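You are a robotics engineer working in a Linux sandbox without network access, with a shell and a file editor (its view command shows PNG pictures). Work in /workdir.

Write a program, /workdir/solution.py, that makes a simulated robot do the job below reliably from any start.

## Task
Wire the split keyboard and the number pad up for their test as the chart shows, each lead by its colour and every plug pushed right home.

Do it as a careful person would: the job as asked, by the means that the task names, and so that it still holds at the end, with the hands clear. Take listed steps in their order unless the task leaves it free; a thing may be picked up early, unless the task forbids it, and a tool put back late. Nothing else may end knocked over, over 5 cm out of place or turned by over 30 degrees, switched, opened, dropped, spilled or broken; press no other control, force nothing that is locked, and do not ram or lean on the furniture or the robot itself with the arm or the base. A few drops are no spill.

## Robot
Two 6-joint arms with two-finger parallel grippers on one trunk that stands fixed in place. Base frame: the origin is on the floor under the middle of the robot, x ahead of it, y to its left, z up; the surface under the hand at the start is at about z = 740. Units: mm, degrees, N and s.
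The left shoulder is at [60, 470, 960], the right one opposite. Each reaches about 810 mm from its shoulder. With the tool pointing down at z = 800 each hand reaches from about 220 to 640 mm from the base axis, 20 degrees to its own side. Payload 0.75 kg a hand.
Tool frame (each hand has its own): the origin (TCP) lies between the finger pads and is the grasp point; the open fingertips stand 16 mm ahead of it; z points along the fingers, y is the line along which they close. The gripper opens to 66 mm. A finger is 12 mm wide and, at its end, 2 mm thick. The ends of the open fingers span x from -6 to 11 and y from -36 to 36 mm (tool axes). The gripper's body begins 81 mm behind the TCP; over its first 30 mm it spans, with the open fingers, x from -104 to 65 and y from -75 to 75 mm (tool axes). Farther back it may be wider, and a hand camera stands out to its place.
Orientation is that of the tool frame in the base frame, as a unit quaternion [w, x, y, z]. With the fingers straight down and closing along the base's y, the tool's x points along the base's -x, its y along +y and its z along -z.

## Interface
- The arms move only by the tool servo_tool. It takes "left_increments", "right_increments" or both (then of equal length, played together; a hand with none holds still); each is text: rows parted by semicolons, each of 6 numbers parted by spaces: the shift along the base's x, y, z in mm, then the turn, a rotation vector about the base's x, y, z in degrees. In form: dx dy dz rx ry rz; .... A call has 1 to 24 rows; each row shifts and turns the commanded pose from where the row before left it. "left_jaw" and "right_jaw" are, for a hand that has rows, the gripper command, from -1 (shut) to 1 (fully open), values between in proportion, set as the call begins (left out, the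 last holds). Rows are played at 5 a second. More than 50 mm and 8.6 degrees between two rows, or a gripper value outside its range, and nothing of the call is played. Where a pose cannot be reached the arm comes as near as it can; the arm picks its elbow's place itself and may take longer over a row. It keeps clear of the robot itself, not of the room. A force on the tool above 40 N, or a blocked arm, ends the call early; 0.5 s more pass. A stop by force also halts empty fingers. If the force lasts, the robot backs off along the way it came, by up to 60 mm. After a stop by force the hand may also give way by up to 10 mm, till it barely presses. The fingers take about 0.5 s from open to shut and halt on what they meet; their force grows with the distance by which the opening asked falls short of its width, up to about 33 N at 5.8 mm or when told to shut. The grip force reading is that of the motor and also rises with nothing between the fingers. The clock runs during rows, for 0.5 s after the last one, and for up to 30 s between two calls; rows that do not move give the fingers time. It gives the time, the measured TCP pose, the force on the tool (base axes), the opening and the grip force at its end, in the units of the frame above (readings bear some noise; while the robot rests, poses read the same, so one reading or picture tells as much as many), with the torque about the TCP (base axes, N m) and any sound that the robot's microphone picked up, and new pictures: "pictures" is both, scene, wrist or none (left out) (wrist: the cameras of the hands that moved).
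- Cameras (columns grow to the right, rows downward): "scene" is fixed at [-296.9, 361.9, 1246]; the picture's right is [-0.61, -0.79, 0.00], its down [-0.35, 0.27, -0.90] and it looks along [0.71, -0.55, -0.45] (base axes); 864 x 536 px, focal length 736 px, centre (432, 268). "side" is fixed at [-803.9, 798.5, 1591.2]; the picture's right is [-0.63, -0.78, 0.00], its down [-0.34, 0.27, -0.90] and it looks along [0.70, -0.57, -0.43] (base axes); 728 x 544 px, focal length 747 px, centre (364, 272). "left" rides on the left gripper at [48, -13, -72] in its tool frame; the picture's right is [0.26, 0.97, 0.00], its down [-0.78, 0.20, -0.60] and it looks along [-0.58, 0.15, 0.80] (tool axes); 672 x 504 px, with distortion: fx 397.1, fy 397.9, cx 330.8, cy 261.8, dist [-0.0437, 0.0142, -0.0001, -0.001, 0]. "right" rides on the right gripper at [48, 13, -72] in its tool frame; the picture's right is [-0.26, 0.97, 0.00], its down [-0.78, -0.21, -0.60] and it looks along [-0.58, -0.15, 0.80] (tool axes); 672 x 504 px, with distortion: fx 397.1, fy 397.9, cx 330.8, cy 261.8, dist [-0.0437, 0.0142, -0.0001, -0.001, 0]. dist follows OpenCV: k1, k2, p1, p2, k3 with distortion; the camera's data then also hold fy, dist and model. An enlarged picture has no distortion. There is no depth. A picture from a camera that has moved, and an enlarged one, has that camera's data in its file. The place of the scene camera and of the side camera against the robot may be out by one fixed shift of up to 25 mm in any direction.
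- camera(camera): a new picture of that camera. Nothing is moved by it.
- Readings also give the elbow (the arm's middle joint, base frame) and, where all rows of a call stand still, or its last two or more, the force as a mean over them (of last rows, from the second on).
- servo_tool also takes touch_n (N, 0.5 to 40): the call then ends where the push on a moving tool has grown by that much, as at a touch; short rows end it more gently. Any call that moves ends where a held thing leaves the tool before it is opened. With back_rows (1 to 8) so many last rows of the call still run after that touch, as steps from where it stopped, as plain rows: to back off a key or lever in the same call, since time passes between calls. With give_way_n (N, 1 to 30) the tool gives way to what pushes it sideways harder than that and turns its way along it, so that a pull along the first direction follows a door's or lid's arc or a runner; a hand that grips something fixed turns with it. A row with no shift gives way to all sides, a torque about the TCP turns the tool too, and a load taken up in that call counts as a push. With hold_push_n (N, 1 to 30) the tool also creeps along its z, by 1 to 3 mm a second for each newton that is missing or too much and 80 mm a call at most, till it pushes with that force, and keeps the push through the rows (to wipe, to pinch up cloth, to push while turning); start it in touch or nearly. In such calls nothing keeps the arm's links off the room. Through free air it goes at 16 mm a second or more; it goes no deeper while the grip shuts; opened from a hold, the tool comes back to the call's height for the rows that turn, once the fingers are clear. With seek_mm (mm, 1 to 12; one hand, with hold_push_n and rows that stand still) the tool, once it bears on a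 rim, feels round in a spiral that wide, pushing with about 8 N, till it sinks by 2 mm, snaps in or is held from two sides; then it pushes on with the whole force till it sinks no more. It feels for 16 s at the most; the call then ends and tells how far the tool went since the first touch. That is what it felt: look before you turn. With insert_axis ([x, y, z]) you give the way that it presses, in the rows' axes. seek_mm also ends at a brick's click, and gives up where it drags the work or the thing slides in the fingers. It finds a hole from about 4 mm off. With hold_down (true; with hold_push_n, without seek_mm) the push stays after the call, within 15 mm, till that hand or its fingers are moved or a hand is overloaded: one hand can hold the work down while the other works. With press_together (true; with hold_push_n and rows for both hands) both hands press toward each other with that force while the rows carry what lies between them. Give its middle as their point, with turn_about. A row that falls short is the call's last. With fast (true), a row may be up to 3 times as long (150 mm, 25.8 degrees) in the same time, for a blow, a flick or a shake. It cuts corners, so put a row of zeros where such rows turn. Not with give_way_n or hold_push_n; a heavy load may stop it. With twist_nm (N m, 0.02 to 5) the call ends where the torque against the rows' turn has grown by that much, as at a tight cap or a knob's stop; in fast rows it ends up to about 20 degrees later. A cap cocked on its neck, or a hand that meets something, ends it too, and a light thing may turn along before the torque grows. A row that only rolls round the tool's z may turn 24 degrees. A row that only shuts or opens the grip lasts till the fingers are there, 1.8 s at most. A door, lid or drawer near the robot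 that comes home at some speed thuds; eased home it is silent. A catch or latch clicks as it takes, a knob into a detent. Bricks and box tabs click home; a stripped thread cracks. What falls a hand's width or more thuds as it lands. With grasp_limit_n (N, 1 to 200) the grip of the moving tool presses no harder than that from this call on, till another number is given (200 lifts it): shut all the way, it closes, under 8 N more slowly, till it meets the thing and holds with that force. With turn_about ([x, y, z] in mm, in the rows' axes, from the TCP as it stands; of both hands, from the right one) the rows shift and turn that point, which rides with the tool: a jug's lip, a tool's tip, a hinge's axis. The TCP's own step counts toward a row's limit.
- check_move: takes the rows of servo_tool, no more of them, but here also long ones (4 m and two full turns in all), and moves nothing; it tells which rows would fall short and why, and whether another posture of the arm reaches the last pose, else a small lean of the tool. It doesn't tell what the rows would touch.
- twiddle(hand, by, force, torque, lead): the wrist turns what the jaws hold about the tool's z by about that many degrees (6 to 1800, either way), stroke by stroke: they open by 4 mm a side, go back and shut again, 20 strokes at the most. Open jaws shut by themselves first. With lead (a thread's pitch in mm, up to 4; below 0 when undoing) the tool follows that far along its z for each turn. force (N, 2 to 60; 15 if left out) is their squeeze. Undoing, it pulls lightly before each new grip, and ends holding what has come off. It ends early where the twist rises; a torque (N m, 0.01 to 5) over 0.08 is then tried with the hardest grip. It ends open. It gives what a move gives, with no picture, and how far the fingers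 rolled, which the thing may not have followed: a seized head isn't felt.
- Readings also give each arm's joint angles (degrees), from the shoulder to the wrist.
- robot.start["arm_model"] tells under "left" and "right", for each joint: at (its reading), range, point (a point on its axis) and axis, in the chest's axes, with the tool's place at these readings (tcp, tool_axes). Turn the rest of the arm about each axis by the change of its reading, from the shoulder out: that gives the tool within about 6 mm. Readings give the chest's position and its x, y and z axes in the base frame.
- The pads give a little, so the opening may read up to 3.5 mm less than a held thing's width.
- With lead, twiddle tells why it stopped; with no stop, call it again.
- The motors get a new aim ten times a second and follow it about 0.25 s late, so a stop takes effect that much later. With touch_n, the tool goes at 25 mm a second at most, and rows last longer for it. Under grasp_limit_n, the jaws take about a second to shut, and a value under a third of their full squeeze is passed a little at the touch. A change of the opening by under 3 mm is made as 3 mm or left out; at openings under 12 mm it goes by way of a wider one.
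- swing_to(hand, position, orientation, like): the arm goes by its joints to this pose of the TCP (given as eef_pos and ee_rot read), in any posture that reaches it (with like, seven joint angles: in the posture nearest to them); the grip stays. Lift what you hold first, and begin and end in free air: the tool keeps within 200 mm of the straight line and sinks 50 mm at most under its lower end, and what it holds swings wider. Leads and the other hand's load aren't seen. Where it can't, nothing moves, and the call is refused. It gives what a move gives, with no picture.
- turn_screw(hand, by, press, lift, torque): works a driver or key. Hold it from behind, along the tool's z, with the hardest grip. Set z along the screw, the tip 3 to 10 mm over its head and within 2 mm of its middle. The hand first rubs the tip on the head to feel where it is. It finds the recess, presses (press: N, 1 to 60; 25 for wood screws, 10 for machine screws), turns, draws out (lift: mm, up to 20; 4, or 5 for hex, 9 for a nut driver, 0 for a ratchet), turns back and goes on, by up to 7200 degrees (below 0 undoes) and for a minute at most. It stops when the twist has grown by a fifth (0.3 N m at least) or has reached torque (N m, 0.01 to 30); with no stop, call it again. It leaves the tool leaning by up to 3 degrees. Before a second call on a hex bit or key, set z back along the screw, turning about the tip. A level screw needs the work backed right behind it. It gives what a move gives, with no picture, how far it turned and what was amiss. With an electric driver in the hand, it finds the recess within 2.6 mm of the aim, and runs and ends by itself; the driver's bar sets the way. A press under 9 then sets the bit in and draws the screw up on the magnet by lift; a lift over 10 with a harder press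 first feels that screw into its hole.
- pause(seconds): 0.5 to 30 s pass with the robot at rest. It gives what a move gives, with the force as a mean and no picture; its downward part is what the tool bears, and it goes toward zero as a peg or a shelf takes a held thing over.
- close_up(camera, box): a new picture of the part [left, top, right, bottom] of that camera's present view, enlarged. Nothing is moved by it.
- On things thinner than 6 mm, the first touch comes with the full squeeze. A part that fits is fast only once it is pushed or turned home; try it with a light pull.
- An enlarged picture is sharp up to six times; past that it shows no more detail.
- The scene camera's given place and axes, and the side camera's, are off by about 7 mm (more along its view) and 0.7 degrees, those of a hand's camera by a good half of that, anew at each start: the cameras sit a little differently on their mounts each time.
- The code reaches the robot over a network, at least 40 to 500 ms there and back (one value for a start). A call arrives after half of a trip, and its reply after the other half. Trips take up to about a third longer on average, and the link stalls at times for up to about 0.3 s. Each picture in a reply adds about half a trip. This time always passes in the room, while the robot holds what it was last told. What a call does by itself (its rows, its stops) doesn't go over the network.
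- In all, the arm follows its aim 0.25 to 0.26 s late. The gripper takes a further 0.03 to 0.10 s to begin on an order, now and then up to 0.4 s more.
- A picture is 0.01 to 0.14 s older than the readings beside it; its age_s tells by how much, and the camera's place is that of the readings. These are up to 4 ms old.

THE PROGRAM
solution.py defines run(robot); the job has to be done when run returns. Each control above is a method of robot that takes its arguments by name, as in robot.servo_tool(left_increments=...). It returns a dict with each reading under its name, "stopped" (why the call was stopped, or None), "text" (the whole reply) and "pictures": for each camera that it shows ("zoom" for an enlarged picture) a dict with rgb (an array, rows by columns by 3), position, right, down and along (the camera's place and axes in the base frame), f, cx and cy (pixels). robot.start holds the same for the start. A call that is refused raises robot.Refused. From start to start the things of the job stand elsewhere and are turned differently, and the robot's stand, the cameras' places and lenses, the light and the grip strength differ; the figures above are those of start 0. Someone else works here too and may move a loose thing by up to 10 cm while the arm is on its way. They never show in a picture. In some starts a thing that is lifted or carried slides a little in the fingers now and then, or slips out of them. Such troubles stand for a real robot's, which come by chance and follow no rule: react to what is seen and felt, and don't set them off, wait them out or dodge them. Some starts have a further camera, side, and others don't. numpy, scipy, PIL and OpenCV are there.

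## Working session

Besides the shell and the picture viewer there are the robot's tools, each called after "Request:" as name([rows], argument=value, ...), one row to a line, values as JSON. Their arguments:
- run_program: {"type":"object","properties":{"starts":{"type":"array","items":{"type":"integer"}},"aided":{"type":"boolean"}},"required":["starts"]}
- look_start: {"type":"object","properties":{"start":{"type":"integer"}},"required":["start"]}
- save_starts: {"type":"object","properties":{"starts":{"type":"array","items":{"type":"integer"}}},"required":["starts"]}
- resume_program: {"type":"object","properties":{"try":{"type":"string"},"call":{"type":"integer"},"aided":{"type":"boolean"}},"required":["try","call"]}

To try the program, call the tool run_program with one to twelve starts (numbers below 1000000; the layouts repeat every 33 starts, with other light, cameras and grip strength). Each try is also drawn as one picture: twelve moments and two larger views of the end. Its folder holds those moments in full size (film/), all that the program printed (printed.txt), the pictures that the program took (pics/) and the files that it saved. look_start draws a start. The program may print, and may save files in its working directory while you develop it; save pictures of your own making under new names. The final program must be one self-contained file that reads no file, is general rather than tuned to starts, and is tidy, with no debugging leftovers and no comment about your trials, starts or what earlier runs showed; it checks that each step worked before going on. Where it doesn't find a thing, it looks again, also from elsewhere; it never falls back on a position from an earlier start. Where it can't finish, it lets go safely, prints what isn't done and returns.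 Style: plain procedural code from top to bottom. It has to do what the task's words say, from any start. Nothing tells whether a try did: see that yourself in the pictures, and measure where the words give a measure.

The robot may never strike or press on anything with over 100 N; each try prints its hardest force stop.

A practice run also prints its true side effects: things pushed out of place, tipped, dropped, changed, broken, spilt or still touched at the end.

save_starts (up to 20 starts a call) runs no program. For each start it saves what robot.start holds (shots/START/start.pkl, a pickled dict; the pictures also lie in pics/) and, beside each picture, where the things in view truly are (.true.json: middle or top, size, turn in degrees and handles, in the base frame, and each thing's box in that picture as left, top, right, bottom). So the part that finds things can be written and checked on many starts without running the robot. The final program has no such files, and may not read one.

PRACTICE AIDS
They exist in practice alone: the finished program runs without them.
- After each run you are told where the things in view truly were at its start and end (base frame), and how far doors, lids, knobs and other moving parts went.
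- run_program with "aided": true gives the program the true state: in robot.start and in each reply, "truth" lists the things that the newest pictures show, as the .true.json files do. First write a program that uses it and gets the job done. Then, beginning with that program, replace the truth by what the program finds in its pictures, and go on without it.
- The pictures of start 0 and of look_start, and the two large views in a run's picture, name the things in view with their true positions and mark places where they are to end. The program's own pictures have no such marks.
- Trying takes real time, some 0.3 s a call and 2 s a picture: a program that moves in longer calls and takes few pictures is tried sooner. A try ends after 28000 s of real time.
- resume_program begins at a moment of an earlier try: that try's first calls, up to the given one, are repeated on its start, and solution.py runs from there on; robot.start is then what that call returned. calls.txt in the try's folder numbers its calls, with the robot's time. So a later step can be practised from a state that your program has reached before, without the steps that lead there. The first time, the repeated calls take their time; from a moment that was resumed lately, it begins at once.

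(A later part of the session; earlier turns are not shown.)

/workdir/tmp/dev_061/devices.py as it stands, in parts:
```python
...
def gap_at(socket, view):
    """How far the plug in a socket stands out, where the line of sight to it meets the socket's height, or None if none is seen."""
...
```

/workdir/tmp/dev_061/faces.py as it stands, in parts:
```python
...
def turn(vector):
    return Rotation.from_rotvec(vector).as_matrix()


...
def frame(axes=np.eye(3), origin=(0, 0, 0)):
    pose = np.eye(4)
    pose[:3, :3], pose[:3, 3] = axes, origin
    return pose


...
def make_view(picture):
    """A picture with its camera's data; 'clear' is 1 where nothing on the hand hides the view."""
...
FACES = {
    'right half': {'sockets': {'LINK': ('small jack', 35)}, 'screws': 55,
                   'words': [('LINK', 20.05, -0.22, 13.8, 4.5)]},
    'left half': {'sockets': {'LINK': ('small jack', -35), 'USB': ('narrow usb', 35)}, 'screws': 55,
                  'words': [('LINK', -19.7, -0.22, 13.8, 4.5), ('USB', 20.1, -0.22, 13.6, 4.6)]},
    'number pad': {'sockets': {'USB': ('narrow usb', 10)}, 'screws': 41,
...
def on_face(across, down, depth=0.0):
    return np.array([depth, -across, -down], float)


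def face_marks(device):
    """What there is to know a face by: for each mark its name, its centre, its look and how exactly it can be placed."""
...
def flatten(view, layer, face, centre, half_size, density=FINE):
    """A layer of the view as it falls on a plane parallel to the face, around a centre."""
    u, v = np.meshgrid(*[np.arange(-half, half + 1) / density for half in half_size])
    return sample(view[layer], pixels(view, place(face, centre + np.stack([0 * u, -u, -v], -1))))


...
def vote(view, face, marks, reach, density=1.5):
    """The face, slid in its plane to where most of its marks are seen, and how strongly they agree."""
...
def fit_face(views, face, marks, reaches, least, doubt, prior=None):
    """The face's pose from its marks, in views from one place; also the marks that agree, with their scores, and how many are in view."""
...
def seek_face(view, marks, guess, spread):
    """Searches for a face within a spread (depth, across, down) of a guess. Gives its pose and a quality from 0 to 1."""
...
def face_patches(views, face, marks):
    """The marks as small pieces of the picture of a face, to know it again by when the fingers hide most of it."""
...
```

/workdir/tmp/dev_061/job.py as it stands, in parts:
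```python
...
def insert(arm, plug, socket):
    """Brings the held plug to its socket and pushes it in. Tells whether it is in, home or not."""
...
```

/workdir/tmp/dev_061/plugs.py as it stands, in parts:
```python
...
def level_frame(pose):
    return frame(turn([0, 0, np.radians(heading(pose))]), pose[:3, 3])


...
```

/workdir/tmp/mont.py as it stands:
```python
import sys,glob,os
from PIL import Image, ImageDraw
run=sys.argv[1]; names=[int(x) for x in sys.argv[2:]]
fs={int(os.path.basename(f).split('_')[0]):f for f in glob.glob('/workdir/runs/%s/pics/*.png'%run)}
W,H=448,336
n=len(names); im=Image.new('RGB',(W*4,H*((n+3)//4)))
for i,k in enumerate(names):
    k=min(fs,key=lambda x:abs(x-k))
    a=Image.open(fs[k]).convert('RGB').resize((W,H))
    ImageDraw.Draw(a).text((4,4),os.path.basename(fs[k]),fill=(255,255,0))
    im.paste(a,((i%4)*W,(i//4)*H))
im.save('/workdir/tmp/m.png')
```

```bash
cd /workdir; grep -v "^    #" runs/063_start499/out.txt | cut -c1-260 | grep -v "^PLUG\|^spot\|^rail" | head -150
```

```text
mount left [ 2.43  0.55 -0.87 -0.18  0.03 -0.  ] 0.95
mount right [-0.49  0.49 -2.34 -0.1   0.01 -0.36] 0.99
tester [ 522.07 -277.87  782.85   -0.57   -0.25    0.78] 0.88
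offsets right [ 0.01 -0.01 -0.02  0.78 -0.27  0.24]
survey tester [ 520.79 -276.73  780.43   -0.04   -0.22   -0.  ] 0.92
offsets left [ 0.11  0.04  0.08 -2.91  0.47 -2.98]
survey right half [511.97 163.47 780.45   0.64  -0.19   0.86] 0.92
pushed right half 5.26 [ 5.26 -1.77 -0.91]
offsets left [ 0.05  0.05  0.1  -3.16  0.87 -2.14]
survey right half [521.27 167.07 780.59   0.31  -0.69   0.54] 0.90
socket right half LINK left 20 0 [521.66 167.28 780.35   0.3   -0.27   0.83] 5 w0.3 m0.0 s0.0 s0.3 T[569.0, 167.0, 786.0]/94.0/0
offsets left [ 0.1  -0.   -0.   -3.67  1.07 -1.37]
survey left half [519.98  20.38 782.76   0.11  -0.4   -0.42] 0.95
pushed left half 1.89 [ 1.89 -2.26  2.6 ]
offsets left [ 0.1   0.    0.   -3.4   1.09 -1.47]
survey left half [519.63  21.78 782.07  -0.05  -0.06  -1.36] 0.94
socket left half LINK left 30 -6 [518.72  22.19 782.6   -0.33   0.07  -1.28] 8 w0.3 w0.7 m0.0 m0.1 s0.1 s0.5 T[571.0, 19.0, 786.0]/92.0/0
offsets right [-0.01 -0.01 -0.01  0.82 -0.24  0.21]
survey left half [517.27  20.84 781.64  -0.32  -0.06   1.11] 0.94
socket left half USB right 30 0 [517.42  20.81 781.73  -0.32   0.02   1.47] 7 w0.3 w0.2 m0.0 m0.1 s0.2 s0.3 T[571.0, 19.0, 786.0]/92.0/0
offsets right [-0.02  0.01  0.02  0.99 -0.22  0.02]
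survey number pad [ 520.49 -101.64  780.49    0.5    -0.6     0.5 ] 0.95
pushed number pad -1.39 [-1.39  1.38  0.56]
offsets right [-0.04  0.01  0.03  0.91 -0.24  0.1 ]
survey number pad [ 520.41 -101.99  779.52    0.29   -0.27    0.36] 0.91
socket number pad USB right 20 0 [ 520.14 -101.88  779.96    0.17   -0.23    0.19] 5 w0.1 m0.0 s0.1 s0.1 T[573.0, -105.0, 786.0]/90.0/0
offsets right [-0.03  0.01  0.02  0.88 -0.26  0.09]
survey tester [ 520.02 -276.86  779.97    0.09   -0.16    0.08] 0.92
socket tester PAD right 20 0 [ 520.   -277.01  780.03    0.17    0.03    0.21] 42 w0.3 w0.4 w0.3 w0.2 w0.4 w0.4 w0.3 m0.0 m0.0 m0.2 m0.6 c0.4 c0.1 c0.1 c0.4 
offsets right [-0.03  0.01  0.03  0.91 -0.28  0.07]
survey tester [ 520.36 -276.98  779.72    0.01   -0.21    0.06] 0.92
socket tester KEYS right 20 0 [ 520.3  -276.9   779.99    0.03    0.04    0.14] 42 w0.1 w0.3 w0.3 w0.1 w0.3 w0.2 w0.2 m0.0 m0.0 m0.0 m0.6 c0.4 c0.1 c0.1 c0.2 
offsets right [-0.04  0.02  0.04  0.93 -0.28  0.06]
survey tester [ 520.98 -277.06  779.7     0.     -0.27    0.02] 0.92
socket tester MIC right 20 0 [ 520.88 -277.01  779.6    -0.     -0.17   -0.11] 42 w0.2 w0.1 w0.3 w0.5 w0.2 w0.5 w0.1 m0.1 m0.4 m0.2 m0.1 c0.5 c0.3 c0.1 
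offsets right [-0.05  0.03  0.06  0.97 -0.31  0.04]
survey tester [ 520.5  -277.24  779.56   -0.05   -0.12    0.17] 0.92
socket tester POWER right 20 0 [ 520.78 -276.99  779.26   -0.16    0.15    0.05] 38 w0.5 w0.4 w0.2 w0.3 w0.2 w0.2 m0.1 m0.1 m0.1 c0.4 c0.1 
offsets right [-0.05  0.04  0.08  0.97 -0.32  0.05]
survey microphone [ 521.18 -444.52  779.54    0.02   -0.09    0.19] 0.94
socket microphone OUT right 20 -6 [ 521.07 -444.43  779.5     0.03    0.21    0.39] 17 w0.0 w0.1 m0.3 c0.2 c0.0 c0.0 c0.1 
offsets right [ 0.    0.07  0.14  1.   -0.33  0.12]
survey supply [ 520.96 -544.21  779.35   -0.07    0.08    0.28] 0.96
socket supply OUT right 20 0 [ 520.94 -543.9   779.1     0.14    0.33    0.31] 15 w0.0 w0.2 m0.2 c0.1 c0.1 c0.1 c0.0 
overview -10 -240 [[(0.37, np.int32(506), np.int32(-475)), (0.07, np.int32(260), np.int32(-547)), (0.26, np.int32(528), np.int32(-477)), (0.3, np.int32(500), np.int32(-459))]]
overview -10 -60 [[(0.37, np.int32(506), np.int32(-475)), (0.07, np.int32(260), np.int32(-547)), (0.26, np.int32(528), np.int32(-477)), (0.3, np.int32(500), np.int32(-459)), (0.41, np.int32(506), np.int32(-477)), (0.26, np.int32(532), np.int32(-515)), (0.39, n
overview -10 120 [[(0.37, np.int32(506), np.int32(-475)), (0.07, np.int32(260), np.int32(-547)), (0.26, np.int32(528), np.int32(-477)), (0.3, np.int32(500), np.int32(-459)), (0.41, np.int32(506), np.int32(-477)), (0.26, np.int32(532), np.int32(-515)), (0.39, n
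overview -10 300 [[(0.37, np.int32(506), np.int32(-475)), (0.07, np.int32(260), np.int32(-547)), (0.26, np.int32(528), np.int32(-477)), (0.3, np.int32(500), np.int32(-459)), (0.41, np.int32(506), np.int32(-477)), (0.26, np.int32(532), np.int32(-515)), (0.39, n
overview -10 460 [[(0.37, np.int32(506), np.int32(-475)), (0.07, np.int32(260), np.int32(-547)), (0.26, np.int32(528), np.int32(-477)), (0.3, np.int32(500), np.int32(-459)), (0.41, np.int32(506), np.int32(-477)), (0.26, np.int32(532), np.int32(-515)), (0.39, n
down on yellow [322.   215.   744.45] 55 [(0.92, array([-10,   7], dtype=int32))]
   fit yellow narrow usb [311.96 222.05 742.46] 100.57 roll -3.88 0.94 [0.71, 0.71, 0.62, 0.6]
   fit yellow narrow usb [311.96 222.05 742.46] 100.57 roll -3.88 0.94 [0.94, 0.71, 0.71, 0.71]
down on red [496.   199.   745.43] 55 [(0.92, array([-3, 11], dtype=int32)), (0.41, array([-7, -5], dtype=int32))]
   fit red small jack [493.12 210.64 745.21] 77.63 roll -2.07 0.84 [0.76, 0.59, 0.51]
down on red [496.   199.   745.43] 55 [(0.92, array([-3, 13], dtype=int32)), (0.4, array([-7, -5], dtype=int32))]
down on red [434.   -89.   745.43] 55 [(0.88, array([-1, -1], dtype=int32)), (0.31, array([ 3, 15], dtype=int32))]
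   fit red small jack [433.71 -89.58 745.38] -99.51 roll 1.27 0.73 [0.65, 0.53, 0.46]
down on blue [358.    99.   744.45] 55 [(1.0, array([1, 5], dtype=int32)), (0.37, array([-1,  5], dtype=int32)), (0.3, array([  5, -13], dtype=int32))]
   fit blue narrow usb [358.74 104.68 742.63] 102.80 roll -0.76 0.94 [0.83, 0.75, 0.75, 0.65]
   fit blue narrow usb [358.74 104.68 742.63] 102.80 roll -0.76 0.94 [0.94, 0.83, 0.83, 0.75]
down on yellow [ 380.   -103.    744.95] 55 [(0.99, array([-1,  1], dtype=int32))]
   fit yellow wide usb [ 379.36 -102.31  743.45] -76.92 roll -0.50 0.91 [0.8, 0.68, 0.65, 0.63]
   fit yellow wide usb [ 379.36 -102.31  743.45] -76.92 roll -0.50 0.91 [0.91, 0.8, 0.8, 0.68]
down on black [ 486.   -125.    745.93] 55 [(0.46, array([-1, -1], dtype=int32))]
   fit black power [ 485.24 -125.78  748.72] 86.16 roll -1.90 0.78 [0.77, 0.77, 0.68, 0.68]
down on white [ 476.   -247.    747.41] 55 [(0.84, array([1, 1], dtype=int32))]
   fit white large jack [ 475.91 -246.5   748.34] 92.03 roll 2.06 0.69 [0.6, 0.55, 0.4]
down on blue [ 452.   -367.    744.95] 55 [(0.92, array([1, 1], dtype=int32))]
   fit blue wide usb [ 453.5  -366.21  742.05] -81.41 roll -0.75 0.92 [0.81, 0.7, 0.67, 0.58]
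   fit blue wide usb [ 453.5  -366.21  742.07] -81.41 roll -0.73 0.92 [0.92, 0.81, 0.81, 0.7]
overview -10 -240 [[(-0.2, np.int32(262), np.int32(111)), (-0.18, np.int32(540), np.int32(219)), (-0.18, np.int32(258), np.int32(-85)), (-0.18, np.int32(528), np.int32(217)), (-0.17, np.int32(262), np.int32(147)), (-0.14, np.int32(482), np.int32(-145)), (-0.14
overview 0 -240 [[(-0.2, np.int32(262), np.int32(111)), (-0.18, np.int32(540), np.int32(219)), (-0.18, np.int32(258), np.int32(-85)), (-0.18, np.int32(528), np.int32(217)), (-0.17, np.int32(262), np.int32(147)), (-0.14, np.int32(482), np.int32(-145)), (-0.14, 
overview -24 -240 [[(-0.2, np.int32(262), np.int32(111)), (-0.18, np.int32(540), np.int32(219)), (-0.18, np.int32(258), np.int32(-85)), (-0.18, np.int32(528), np.int32(217)), (-0.17, np.int32(262), np.int32(147)), (-0.14, np.int32(482), np.int32(-145)), (-0.14
down on black [ 506.   -475.    745.93] 55 [(0.66, array([ 1, -3], dtype=int32)), (0.31, array([-5, 13], dtype=int32))]
   fit black power [ 506.54 -476.34  747.83] -76.15 roll 6.04 0.80 [0.71, 0.28, 0.2]
down on white [ 466.   -561.    747.41] 55 [(0.86, array([1, 1], dtype=int32))]
   fit white large jack [ 466.98 -560.83  747.08] -92.85 roll -2.37 0.72 [0.64, 0.58, 0.47]
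ORDER [('black', 'supply', None), ('black', 'tester', None), ('white', 'tester', -135), ('white', 'microphone', None), ('yellow', 'tester', None), ('yellow', 'number pad', None), ('blue', 'tester', None), ('blue', 'left half', 243), ('red', 'right half', 369),
CHECKPOINT 122 blue tester
again tester KEYS [-1.06  0.02 -0.99  0.02  0.13 -0.06] 42 42 
OUT None 0
down on blue [358.74 104.68 742.63] 130 [(1.01, array([0, 0], dtype=int32)), (0.39, array([0, 0], dtype=int32)), (0.31, array([  3, -17], dtype=int32))]
   fit blue narrow usb [358.36 104.7  742.91] 102.84 roll -0.70 0.94 [0.83, 0.75, 0.74, 0.72]
   fit blue narrow usb [358.36 104.7  742.91] 102.84 roll -0.70 0.94 [0.94, 0.83, 0.83, 0.75]
MOVE to [385.   257.1  742.91   0.     0.    90.  ] 0
PICK left {'behind': 39.0, 'tilt': 20.0, 'lean': 0.0, 'turned': 0.0, 'width': 5.5, 'opening': 18.5, 'aside': 0.0, 'squeeze': 0.0}
   fit blue narrow usb [355.76 109.4  741.99] 102.42 roll 1.21 0.88 [0.88, 0.8, 0.8, 0.8]
down [-0.76 -0.7  -2.16  0.1   0.64 -0.26]
gripped 5.00 True [-32.08   0.33  28.26   1.29  19.85  -0.45]
put -4 [-1.07 -2.07  1.04]
down on blue [ 453.5  -210.06  742.07] 130 [(0.91, array([-22, -31], dtype=int32))]
   fit blue wide usb [ 431.67 -242.19  742.48] -86.30 roll -0.05 0.93 [0.74, 0.68, 0.65, 0.65]
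   fit blue wide usb [ 431.67 -242.19  742.46] -86.30 roll -0.04 0.93 [0.93, 0.74, 0.74, 0.68]
PICK right {'behind': 17.0, 'tilt': 20.0, 'lean': 0.0, 'turned': 0.0, 'width': 16.0, 'opening': 29.0, 'aside': 0.0, 'squeeze': 0.0}
   fit blue wide usb [ 430.5  -242.42  744.78] -86.87 roll -0.82 0.89 [0.89, 0.89, 0.81, 0.81]
down [-0.08  1.18  0.52 -0.26  0.16  0.01]
gripped 14.90 True [-13.32  -1.66  17.89  -1.24  20.96   0.01]
held [-13.48  -0.03  18.82  -0.96  19.21   0.29] 0.72
carried [0.47 1.09 1.41]
held [-13.69  -0.23  18.95  -0.67  18.57  -0.18] 0.75
face [ 0.5  -0.1  -0.54 -0.07  0.2   0.05] 8 8 wwwwwmcc 0.31 
touch [ 1.06 10.83  0.31] [ 1.06 -0.02  0.31] [-12.6  -5.    3.6]
held [-13.65  -0.2   18.9   -0.58  18.63  -0.13] 0.76
face [-0.14 -0.03  0.05 -0.14  0.47 -0.22] 9 8 wwwwwwmc 0.81 
ready [0.  0.  0.4] [-3.75  0.02  0.18]
feel 0 [-0.01  0.94  0.55] [-8.9 -3.2  3.4]
feel 1 [0.7  0.9  0.66] [-2.6  2.  -2.6]
feel 2 [1.34 0.63 0.54] [ 3.3  4.6 -5.5]
feel 3 [1.34 0.63 0.54] [ 3.5  5.6 -6.1]
push 5 (0, 0, 0) [4.32 0.62 0.34] False [-18.4  -6.4   6.5] 
push 5 (0, 0, 0) [7.85 0.77 0.31] True [-13.8  -4.2   4.1] 
push 19 (0, 0, 0) [9.13 0.52 0.08] True [-29.7  -5.5   1.2] 
TRY wide usb tester right 20 home True [9.13 0.52 0.08]
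again tester KEYS [-1.3   0.37  0.84  0.19 -0.68  0.15] 37 42 
gap wide usb [ 1.16  0.1  -0.73 -0.93 -0.57 -0.2 ] 0.85 [(0.85, array([ 1. ,  0.1, -0.6])), (0.85, array([ 1.2,  0.1, -0.7])), (0.67, array([-1. , -0.2, -3.9]))]
OUT -0.53 0.15
RESULT blue tester True
CHECKPOINT 182 blue left half
again left half USB [-1.07 -0.3  -2.12 -0.04  0.01 -0.04] 7 7 T[571.0, 19.0, 786.0]/92.0/0
OUT None 0
down on blue [385.   243.1  742.91] 130 [(0.44, array([ -3, -72], dtype=int32)), (0.38, array([ -5, -72], dtype=int32))]
down on blue [382.   171.   744.45] 50 [(1.01, array([6, 0], dtype=int32))]
   fit blue narrow usb [388.34 170.67 742.9 ] 84.65 roll -2.05 0.94 [0.83, 0.74, 0.74, 0.64]
MOVE to [428.16   7.55 742.9    0.     0.    20.  ] 0
PICK left {'behind': 17.0, 'tilt': 20.0, 'lean': 0.0, 'turned': 0.0, 'width': 15.0, 'opening': 28.0, 'aside': 0.0, 'squeeze': 0.0}
   fit blue narrow usb [384.3  174.03 743.39] 84.14 roll 0.44 0.85 [0.85, 0.77, 0.77, 0.77]
down [-1.94  1.14 -0.96 -0.22 -0.28  0.33]
gripped 13.90 True [-10.84  -1.26  20.21   0.08  20.76   0.2 ]
put 0 [0.59 1.66 3.22]
down on blue [415.     2.76 742.9 ] 130 [(0.87, array([-10,   2], dtype=int32))]
   fit blue narrow usb [405.48   3.96 742.49] -3.87 roll -4.81 0.91 [0.72, 0.71, 0.6, 0.5]
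PICK right {'behind': 17.0, 'tilt': 30.0, 'lean': 0.0, 'turned': 0.0, 'width': 15.0, 'opening': 28.0, 'aside': 0.0, 'squeeze': 0.0}
   fit blue narrow usb [408.2    5.6  744.24] -4.50 roll -0.11 0.90 [0.9, 0.9, 0.82, 0.82]
down [-1.03 -1.06 -0.03  0.1  -0.61  0.2 ]
gripped 13.90 True [-8.52  1.3  22.15 -0.07 31.73  0.37]
held [-9.69 -0.2  21.89 -0.12 30.23  0.33] 0.90
carried [0.07 0.44 1.17]
held [-9.27 -0.08 21.28 -0.07 30.55  0.28] 0.91
face [ 0.29  0.34 -0.2   0.17  0.   -0.08] 2 2 mm 0.01 T[571.0, 19.0, 786.0]/92.0/0
touch [ 1.42  9.2  -0.65] [ 1.42 -0.65 -0.65] [ 1.3 11.  -2.4]
held [-8.96 -0.06 21.06 -0.14 31.18  0.12] 0.89
face [-0.08  0.41  0.36  0.08 -0.    0.18] 2 2 mm 0.40 T[571.0, 19.0, 786.0]/92.0/0
ready [0.  0.  0.4] [-3.37  0.5   1.  ]
feel 0 [-1.3   0.48 -0.06] [-10.  -12.8   3. ]
feel 1 [-0.59  0.73 -0.06] [ -9.7 -12.2   2. ]
feel 2 [ 0.11  0.41 -0.15] [ 5.9 15.7 -5.9]
feel 3 [ 0.47 -0.29 -0.39] [ 7.4 16.1 -6.3]
feel 4 [ 0.07 -1.24 -0.16] [ 8.  16.4 -6.5]
feel 5 [-0.04 -1.34 -0.16] [-8.5 -5.1  0.6]
ready [0.  0.  1.4] [-2.98 -0.22  1.41]
```

```bash
cd /workdir; grep -v "^    #" runs/063_start499/out.txt | cut -c1-260 | grep -v "^PLUG\|^spot\|^rail" | tail -n +150; grep -h "^OUT\|^gap" runs/055_*/out.txt | grep -A1 "narrow usb" | grep OUT | awk '{print $2}' | sort -n | tr '\n' ' '; echo; grep -h "socket left half USB" runs/05[35]*/out.txt | cut -c1-170
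```

```text
ready [0.  0.  1.4] [-2.98 -0.22  1.41]
feel 0 [-0.77  0.36  0.03] [ -9.3 -10.5   1.8]
feel 1 [-0.35  0.04  0.17] [-7.6 -6.8 -1. ]
feel 2 [-0.09 -1.09  0.44] [-9.6 -8.9 -4.6]
feel 3 [-0.08 -0.98  0.54] [-10.2  -8.4  -3.6]
feel 4 [ 0.02 -0.93  0.74] [-8.7 -5.8 -4.5]
feel 5 [-0.01 -0.9   0.8 ] [-7.1 -4.2 -3.3]
ready [ 0.   0.  -0.6] [-3.99 -0.06 -2.78]
feel 0 [-0.46  0.37 -0.  ] [-10.5 -13.4   2.8]
feel 1 [ 0.42  0.61 -0.05] [-8.6 -4.7  3.1]
feel 2 [ 0.62  0.56 -0.05] [-1.   4.1  1.2]
feel 3 [ 0.62  0.56 -0.05] [-4.7  0.5 -0.8]
push 5 (0, 0, 0) [ 1.13  0.62 -0.21] False [-19.3 -16.2   3.3] 
push 12 (0, 0, 0) [ 3.31  0.04 -0.36] False [-7.5  5.9 -3.6] 
push 19 (0, 0, 0) [ 6.57 -0.3  -0.54] True [-27.  -11.1   0.5] 
push 19 (0, 0, 0) [ 6.64 -0.38 -0.7 ] True [-30.4 -15.1   1.8] 
TRY narrow usb left half right 30 home True [ 6.64 -0.38 -0.7 ]
again left half USB [-1.32 -0.26  0.2  -0.39 -0.01 -0.41] 6 7 T[571.0, 19.0, 786.0]/92.0/0
gap narrow usb [ 1.15 -0.38 -0.47  0.33  0.01  0.53] 0.83 [(0.83, array([ 1. , -0.4, -0.3])), (0.83, array([ 1.1, -0.4, -0.5])), (0.82, array([ 1.2, -0.4, -0.5]))]
OUT -0.60 0.15
RESULT blue left half True
CHECKPOINT 260 blue tester
again tester KEYS [-0.01 -0.24  0.03  0.04  0.04  0.05] 33 38 
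gap wide usb [ 1.05  0.18 -0.59 -0.4  -1.03 -0.06] 0.86 [(0.85, array([ 0.9,  0.2, -0.4])), (0.86, array([ 1.1,  0.2, -0.6])), (0.66, array([-1.1, -0. , -3.9]))]
OUT -0.54 -0.18
RESULT blue tester True
CHECKPOINT 263 blue left half
again left half USB [-0.35  0.16  0.12  0.04 -0.06  0.13] 6 7 T[571.0, 19.0, 786.0]/92.0/0
gap narrow usb [ 1.27 -0.41 -0.57  0.23  0.05  0.4 ] 0.83 [(0.83, array([ 1.1, -0.4, -0.4])), (0.83, array([ 1.3, -0.4, -0.6])), (0.81, array([ 1.3, -0.4, -0.6]))]
OUT -0.60 -0.25
RESULT blue left half True
-0.79 -0.75 -0.74 -0.70 -0.69 -0.69 -0.67 -0.66 -0.65 -0.65 -0.64 -0.64 -0.62 -0.62 -0.62 -0.62 -0.61 -0.59 -0.59 -0.58 -0.57 -0.56 -0.55 -0.54 -0.53 -0.52 -0.51 -0.51 -0.51 -0.49 -0.49 -0.49 -0.48 -0.48 -0.46 -0.46 -0.45 -0.45 -0.44 -0.44 -0.42 -0.42 -0.38 -0.37 -0.36 -0.36 -0.35 -0.30 
socket left half USB left 40 0 [576.24  87.5  783.25  -0.48   0.1   -0.81] 8 w0.9 w0.3 m0.0 m0.0 s0.2 s0.2 T[623.0, 75.0, 786.0]/90.0/0
socket left half USB left 40 0 [575.92  87.65 783.65   0.     0.06  -0.04] 8 w0.3 w0.2 m0.0 m0.0 s0.8 s0.2 T[623.0, 75.0, 786.0]/90.0/0
socket left half USB left 30 0 [507.51  77.49 780.31  -0.04  -0.05  -0.55] 8 w0.6 w0.2 m0.0 m0.1 s0.4 s0.2 T[555.0, 76.0, 785.0]/90.0/1
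socket left half USB left 30 0 [507.69  76.63 779.35  -0.42   0.06  -0.31] 8 w0.7 w0.3 m0.0 m0.0 s0.3 s0.4 T[555.0, 75.0, 785.0]/90.0/1
socket left half USB left 25 0 [477.79  86.81 780.97  -0.36   0.12  -0.61] 8 w0.7 w0.3 m0.0 m0.0 s1.1 s0.2 T[523.0, 82.0, 786.0]/90.0/0
socket left half USB left 25 0 [460.11  62.66 778.45  -0.    -0.12   0.01] 8 w0.3 w0.2 m0.0 m0.0 s1.0 s0.2 T[523.0, 72.0, 786.0]/90.0/0
socket left half USB left 30 0 [513.71  68.36 779.35   0.02   0.05  -0.1 ] 8 w0.1 w0.2 m0.0 m0.1 s0.5 s0.3 T[573.0, 70.0, 786.0]/90.0/0
socket left half USB left 25 0 [475.83  80.96 781.7   -0.36   0.21  -0.49] 8 w0.6 w0.3 m0.0 m0.0 s0.4 s0.3 T[523.0, 75.0, 786.0]/90.0/0
socket left half USB left 25 0 [464.22  71.9  778.25  -0.11   0.07  -0.05] 8 w0.5 w0.2 m0.0 m0.0 s0.4 s0.4 T[523.0, 75.0, 786.0]/90.0/0
socket left half USB left 25 0 [475.74  81.47 783.84   0.69   0.03   0.16] 8 w0.4 w0.1 m0.1 m0.1 s0.6 s0.3 T[523.0, 73.0, 786.0]/90.0/0
socket left half USB left 30 0 [466.05  27.9  777.17  -0.15  -0.01  -0.87] 8 w0.7 w0.2 m0.0 m0.1 s0.3 s0.1 T[523.0, 25.0, 786.0]/90.0/0
socket left half USB left 20 0 [477.49  87.25 782.07   0.03   0.1   -0.08] 8 w0.3 w0.2 m0.0 m0.0 s0.9 s0.2 T[523.0, 75.0, 786.0]/90.0/0
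socket left half USB left 20 0 [421.08  75.19 779.86   0.15  -0.15  -0.36] 8 w0.5 w0.3 m0.0 m0.0 s0.1 T[473.0, 72.0, 786.0]/90.0/0
socket left half USB left 20 0 [448.51  76.33 775.46  -0.18  -0.14   0.11] 8 w0.6 w0.3 m0.0 m0.0 s0.2 s0.2 T[504.0, 76.0, 785.0]/89.0/1
```

```bash
cd /workdir; ls runs/063_start499/v | tail -12 | tr '\n' ' '; cat > tmp/cmp499.py <<'E'
import sys; sys.path.insert(0,'/workdir/dev')
import os; os.chdir('/tmp')
from job import *
import json,glob
from PIL import Image
def load(run,n):
    f=[x for x in glob.glob('/workdir/runs/%s/pics/*.png'%run) if int(os.path.basename(x).split('_')[0])==n][0]
    j=json.load(open(f[:-4]+'.json')); j['rgb']=np.array(Image.open(f).convert('RGB'))
    return make_view(j)
marks=face_marks('left half')
kind,across=FACES['left half']['sockets']['USB']
def run(name,pairs):
    for z,w in pairs:
        views=[load(name,z),load(name,w)]
        ms=marks if z in (52,575) else [m for m in marks if m['name']!='mouth']
        face,q=seek_face(views[1],ms,frame(origin=(520,20,780)),(20,25,25))
        face,found,shown=fit_face(views,face,ms,(2,1.5,1),0.55,np.r_[10,10,10,np.radians([0.7,0.5,3])],frame(origin=face[:3,3]))
        sock={'face':face,'across':across,'kind':kind,'colour':'blue'}
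        print(name,z,six(face),'q %.2f'%q,' '.join('%s%s'%(m[0][0],m[2].round(1)) for m in D['misses']),'out',gap_at(sock,views[0]))
        yield views[0],face
ims=[]
pics=sorted(int(os.path.basename(x).split('_')[0]) for x in glob.glob('/workdir/runs/063_start499/pics/*_zoom.png'))
print(pics[-4:])
for v,face in list(run('061_start499',[(52,51),(575,576),(1667,1668),(1687,1688),(2288,2289)]))+list(run('063_start499',[(pics[-1],pics[-1]+1)])):
    ims.append(flatten(v,'rgb',face,on_face(across+8,0),(190,90),8))
cv2.imwrite('/workdir/tmp/m.png',np.vstack([np.hstack(ims[:3]),np.hstack(ims[3:])])[:,:,::-1])
E
sed -n 186,196p dev/faces.py; python tmp/cmp499.py
```

```text
0259.pkl 0259.png 0260.pkl 0260.png 0262.pkl 0262.png 0263.pkl 0263.png 0265.pkl 0265.png 0266.pkl 0266.png 

def flatten(view, layer, face, centre, half_size, density=FINE):
    """A layer of the view as it falls on a plane parallel to the face, around a centre."""
    u, v = np.meshgrid(*[np.arange(-half, half + 1) / density for half in half_size])
    return sample(view[layer], pixels(view, place(face, centre + np.stack([0 * u, -u, -v], -1))))


def half_size_of(mark):
    return np.array(mark['look'].shape[::-1]) // 2

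[267, 302, 305, 308]
061_start499 52 [521.58  19.02 781.47  -0.53  -0.03   1.97] q 0.94 w[-0.3 -0.2] w[-0.2 -0. ] m[-0.  0.] m[ 0. -0.] s[0.1 0.1] s[-0.   0.3] out None
061_start499 575 [521.81  18.97 781.36  -0.53  -0.06   1.97] q 0.95 w[-0.3 -0.3] w[-0.2 -0.1] m[-0.  0.] m[ 0. -0.] s[0.1 0.1] s[-0.   0.3] out None
061_start499 1667 [523.99  22.04 781.15  -0.62  -0.1   -0.31] q 0.88 w[-0.3 -0.3] w[-0.1 -0.2] s[0.1 0.2] s[0.1 0.1] out -0.8556063264726104
061_start499 1687 [522.18  23.15 781.25  -0.57  -0.1   -0.81] q 0.88 w[-0.3 -0.3] w[-0.1 -0.2] s[0.1 0.1] s[0.1 0.1] out -0.2125447104920249
061_start499 2288 [524.06  19.64 780.98  -0.6   -0.1   -0.25] q 0.88 w[-0.3 -0.3] w[-0.1 -0.2] s[0.1 0.2] s[0.1 0.1] out -0.8431671156818338
063_start499 308 [522.03  19.51 781.26  -0.69  -0.11   1.31] q 0.90 w[-0.2 -0.3] w[-0.1 -0.2] s[0.  0.2] s[0.1 0.1] out -0.8167388643298307[ WARN:0@3.369] global loadsave.cpp:1063 imwrite_ Unsupported depth image for selected encoder is fallbacked to CV_8U.
```

View /workdir/tmp/m.png

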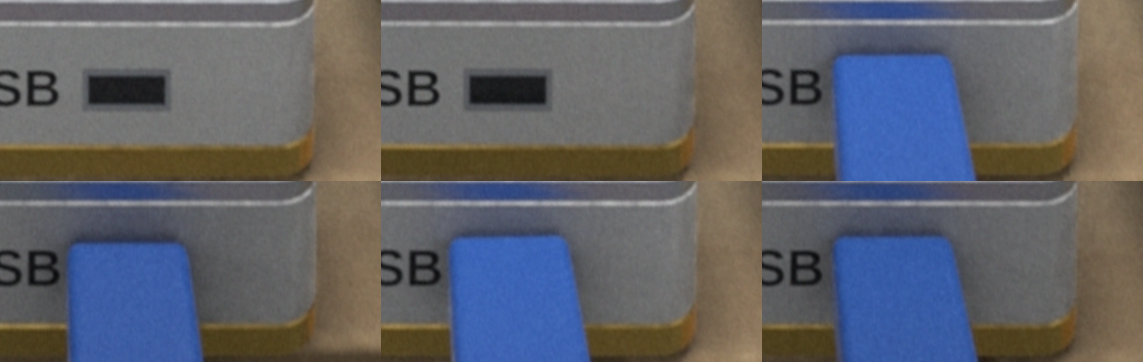

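```bash
cd /workdir; python tmp/mont.py 061_start499 1674 1694 1715 1767 1788 1807 1827 1880 1900 1920 1940 1992; sed -n 1595,1660p runs/061_start499/calls.txt | tr '\n' ';'; cp tmp/m.png tmp/m3.png; python tmp/cmp499.py >/dev/null 2>&1
```

```text
1595 2567.4 s servo_tool;1596 2569.3 s servo_tool;1597 2570.6 s servo_tool;1598 2572.5 s servo_tool;1599 2572.8 s close_up;1600 2575.1 s servo_tool;1601 2577.6 s servo_tool;1602 2580.1 s servo_tool;1603 2582.2 s servo_tool;1604 2587.3 s servo_tool;1605 2588.6 s servo_tool;1606 2592.3 s servo_tool;1607 2594.4 s servo_tool;1608 2595.8 s servo_tool;1609 2597.3 s servo_tool;1610 2599.4 s servo_tool;1611 2600.7 s servo_tool;1612 2601.1 s close_up;1613 2601.7 s camera;1614 2603.5 s servo_tool;1615 2604.8 s servo_tool;1616 2606.5 s servo_tool;1617 2608.0 s servo_tool;1618 2609.8 s servo_tool;1619 2610.2 s close_up;1620 2613.2 s servo_tool;1621 2615.6 s servo_tool;1622 2618.0 s servo_tool;1623 2620.2 s servo_tool;1624 2624.9 s servo_tool;1625 2626.4 s servo_tool;1626 2628.1 s servo_tool;1627 2629.8 s servo_tool;1628 2631.5 s servo_tool;1629 2633.9 s servo_tool;1630 2635.9 s servo_tool;1631 2637.2 s servo_tool;1632 2637.6 s close_up;1633 2638.2 s camera;1634 2640.0 s servo_tool;1635 2641.3 s servo_tool;1636 2643.8 s servo_tool;1637 2645.3 s servo_tool;1638 2647.4 s servo_tool;1639 2647.8 s close_up;1640 2650.2 s servo_tool;1641 2652.5 s servo_tool;1642 2655.4 s servo_tool;1643 2657.4 s servo_tool;1644 2662.5 s servo_tool;1645 2665.2 s servo_tool;1646 2669.1 s servo_tool;1647 2671.2 s servo_tool;1648 2672.7 s servo_tool;1649 2674.7 s servo_tool;1650 2676.8 s servo_tool;1651 2678.0 s servo_tool;1652 2678.4 s close_up;1653 2679.0 s camera;1654 2683.1 s servo_tool;1655 2685.8 s servo_tool;1656 2686.2 s close_up;1657 2686.8 s camera;1658 2688.7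 s servo_tool;1659 2689.1 s close_up;1660 2689.6 s camera;
```

View /workdir/tmp/m3.png

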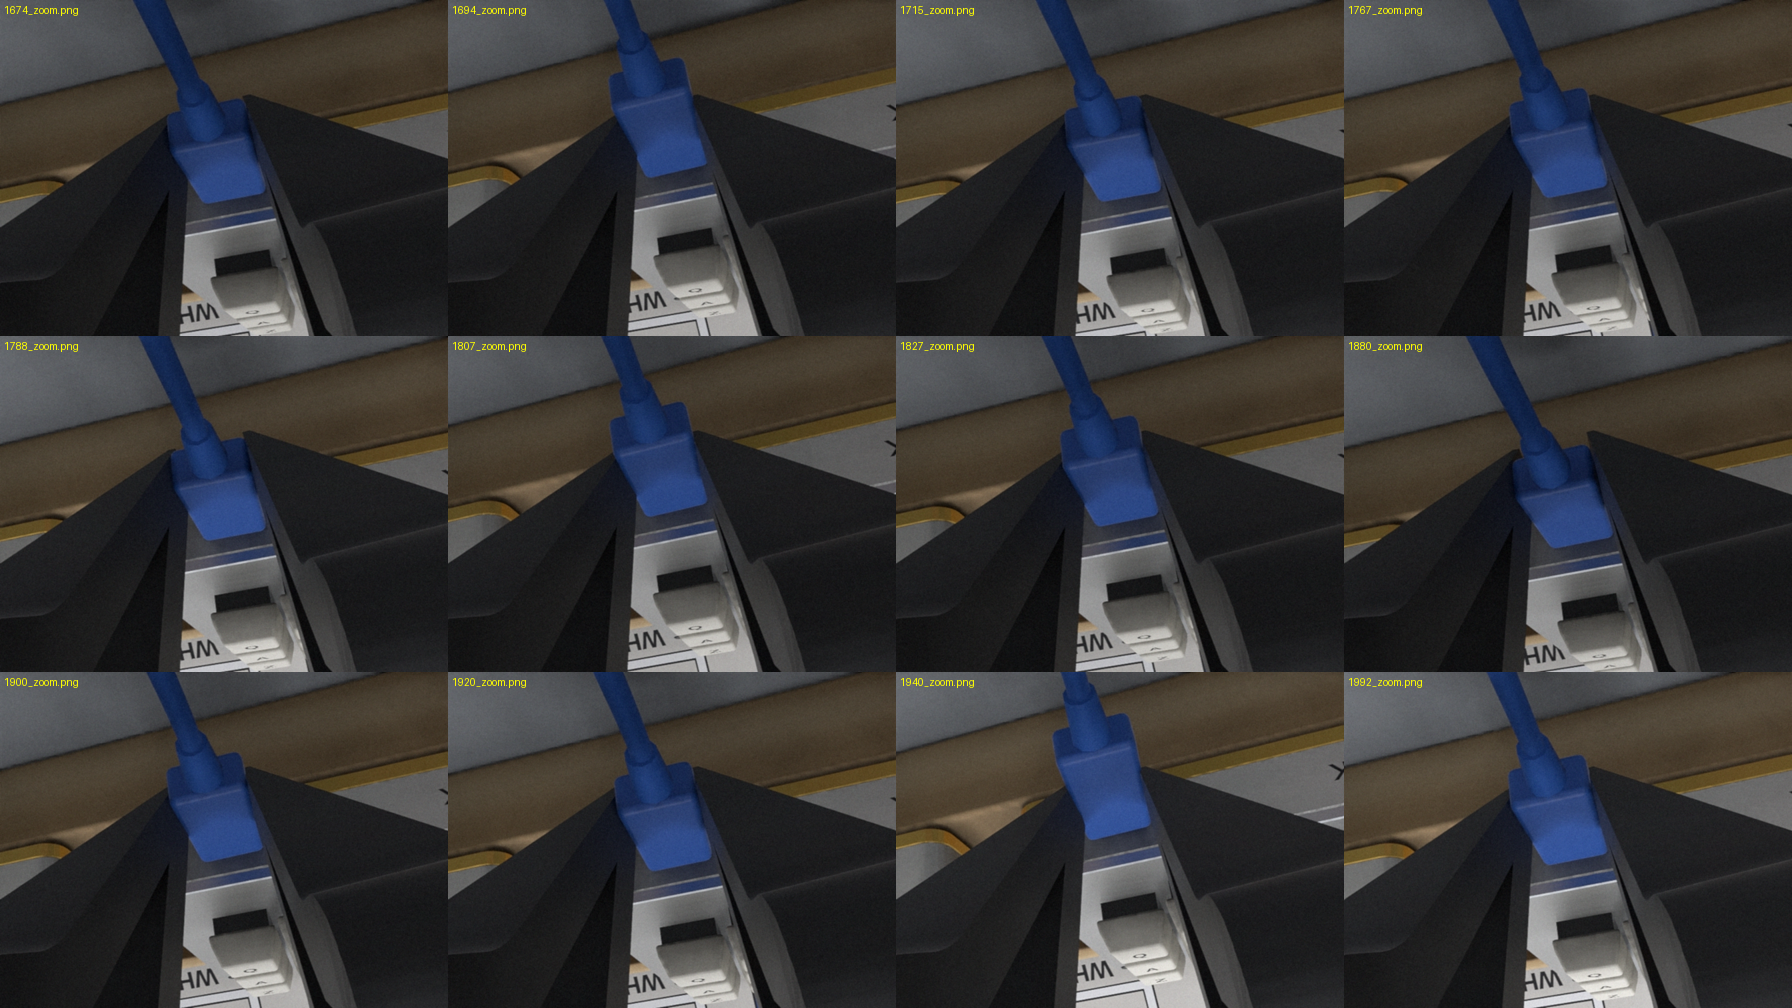

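```bash
cd /workdir; for n in 047_zoom 051_right 052_zoom; do cat runs/061_start499/pics/$n.json | cut -c1-200; echo; cat runs/063_start499/pics/$n.json | cut -c1-200; echo; done; ls runs/061_start499/pics/*.png | sed 's/.*\///' | sort -n | awk -F_ '$1>40 && $1<70' | tr '\n' ' '; cat > tmp/cmp499b.py <<'E'
import sys; sys.path.insert(0,'/workdir/dev')
import os; os.chdir('/tmp')
from job import *
import json,glob
from PIL import Image
def load(run,n,err=np.zeros(6)):
    f=[x for x in glob.glob('/workdir/runs/%s/pics/*.png'%run) if int(os.path.basename(x).split('_')[0])==n][0]
    j=json.load(open(f[:-4]+'.json')); j['rgb']=np.array(Image.open(f).convert('RGB'))
    v=make_view(j); v['pose']=frame(turn(np.radians(err[3:]))@v['pose'][:3,:3],v['pose'][:3,3]+err[:3]); return v
marks=face_marks('left half')
kind,across=FACES['left half']['sockets']['USB']
name='061_start499'
for err in ([0]*6,[0,0,0,.5,0,0],[0,0,0,0,.5,0],[0,0,0,0,-.5,0],[0,0,0,0,0,1]):
    err=np.array(err,float)
    views=[load(name,52,err),load(name,51,err)]
    face,q=seek_face(views[1],marks,frame(origin=(520,20,780)),(35,35,25))
    face,found,shown=fit_face(views,face,marks,(2,1.5,1),0.55,np.r_[10,10,10,np.radians([0.7,0.5,3])],frame(origin=face[:3,3]))
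    print(six(face),' '.join('%s%s'%(m[0][0],m[2].round(1)) for m in D['misses']))
    patches=face_patches(views,face,marks)
    for z,w in ((1667,1668),(2288,2289)):
        views=[load(name,z,err),load(name,w,err)]
        expected=level_frame(face)
        start=vote(views[1],expected,patches,(15,15),3)[0]
        f2,found,shown=fit_face(views,start,patches,(4,1.5,1),0.7,np.r_[8,5,5,np.radians([0.7,0.5,2])],expected)
        print('   ',six(f2),len(found),shown,' '.join('%s%s'%(m[0][0],m[2].round(1)) for m in D['misses']),gap_at({'face':f2,'across':across,'kind':kind,'colour':'blue'},views[0]))
E
python tmp/cmp499b.py
```

```text
{"position": [391.6, 37.4, 910.7], "right": [-0.2741, 0.9489, -0.1562], "down": [0.4654, 0.2731, 0.8419], "along": [0.8416, 0.1581, -0.5166], "f": 897.4, "cx": 369.5, "cy": 542.5, "age_s": 0.025}

{"position": [382.4, 36.4, 900.9], "right": [-0.2683, 0.9473, -0.1749], "down": [0.3994, 0.2747, 0.8746], "along": [0.8766, 0.1648, -0.4521], "f": 894.1, "cx": 359.0, "cy": 544.9, "age_s": 0.037}

{"position": [379.5, -3.4, 896.2], "right": [0.2151, 0.97, 0.1133], "down": [0.3628, -0.1871, 0.9128], "along": [0.9067, -0.1552, -0.3923], "f": 397.1, "cx": 330.8, "cy": 261.8, "fy": 397.9, "dist": [

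{"position": [382.0, -2.4, 900.4], "right": [0.2113, 0.9712, 0.111], "down": [0.3688, -0.1844, 0.911], "along": [0.9052, -0.1515, -0.3972], "f": 397.1, "cx": 330.8, "cy": 261.8, "fy": 397.9, "dist": [

{"position": [379.5, -3.4, 896.1], "right": [0.2151, 0.97, 0.1131], "down": [0.363, -0.187, 0.9128], "along": [0.9066, -0.1552, -0.3924], "f": 898.2, "cx": 306.9, "cy": 513.3, "age_s": 0.051}

{"position": [381.9, -2.4, 900.1], "right": [0.2112, 0.9712, 0.1103], "down": [0.3692, -0.1838, 0.9109], "along": [0.905, -0.1517, -0.3974], "f": 894.3, "cx": 319.7, "cy": 530.4, "age_s": 0.023}

046_left.png 047_zoom.png 051_right.png 052_zoom.png 055_right.png 065_right.png 066_zoom.png 069_right.png [521.58  19.02 781.47  -0.53  -0.03   1.97] w[-0.3 -0.2] w[-0.2 -0. ] m[-0.  0.] m[ 0. -0.] s[0.1 0.1] s[-0.   0.3]
    [523.86  21.88 781.32  -0.5   -0.02   0.07] 5 7 w[-0. -0.] w[-0. -0.] w[-0.  0.] s[0. 0.] s[ 0. -0.] -0.6310934640646161
    [523.96  19.49 781.16  -0.5   -0.02   0.08] 5 7 w[-0. -0.] w[-0. -0.] w[-0. -0.] s[0. 0.] s[0. 0.] -0.6160371972004973
[521.48  20.05 781.75  -0.26  -0.05   1.68] w[-0.2 -0.2] w[-0.2 -0. ] m[-0.  0.] m[ 0. -0.] s[0.1 0.1] s[-0.1  0.3]
    [523.74  22.98 781.59  -0.26  -0.03  -0.23] 5 7 w[-0. -0.] w[-0. -0.] w[0. 0.] s[0. 0.] s[0. 0.] -0.5958227544209327
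    [523.82  20.56 781.45  -0.26  -0.03  -0.22] 5 7 w[-0. -0.] w[-0. -0.] w[ 0. -0.] s[0. 0.] s[0. 0.] -0.6092127044434507
[520.59  19.03 780.22  -0.51   0.01   1.98] w[-0.3 -0.2] w[-0.2 -0. ] m[-0.  0.] m[ 0. -0.] s[0.1 0.1] s[-0.   0.3]
    [522.81  21.89 780.07  -0.5   -0.01   0.07] 5 7 w[-0. -0.] w[-0. -0.] w[-0.  0.] s[0. 0.] s[ 0. -0.] -0.6188420329811178
    [522.92  19.49 779.92  -0.5   -0.01   0.08] 5 7 w[-0. -0.] w[-0. -0.] w[-0. -0.] s[0. 0.] s[ 0. -0.] -0.6078079351469392
[522.57  19.02 782.72  -0.52  -0.06   2.  ] w[-0.3 -0.2] w[-0.2 -0. ] m[-0.  0.] m[ 0. -0.] s[0.1 0.1] s[0.  0.3]
    [524.92  21.88 782.57  -0.48  -0.03   0.09] 5 7 w[-0. -0.] w[-0. -0.] w[-0.  0.] s[0. 0.] s[0. 0.] -0.6327496181884436
    [524.99  19.48 782.39  -0.45  -0.03   0.14] 5 7 w[-0. -0.] w[-0. -0.] w[-0. -0.] s[0. 0.] s[0. 0.] -0.6190340946775826
[521.15  21.5  781.48  -0.56  -0.03   2.94] w[-0.3 -0.2] w[-0.2 -0. ] m[-0.  0.] m[ 0. -0.] s[0.1 0.1] s[-0.   0.3]
    [523.51  24.37 781.33  -0.52  -0.03   1.04] 5 7 w[-0. -0.] w[-0. -0.] w[-0.  0.] s[0. 0.] s[ 0. -0.] -0.6325508093140888
    [523.57  21.95 781.17  -0.52  -0.02   1.05] 5 7 w[-0. -0.] w[-0. -0.] w[-0. -0.] s[0. 0.] s[0. 0.] -0.6153075700554095
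```

Request:
save_starts(starts=[499])

```text
shots/499: start.pkl, pics/000_scene.true.json, pics/000_right.true.json, pics/000_left.true.json, pics/000_side.true.json
```

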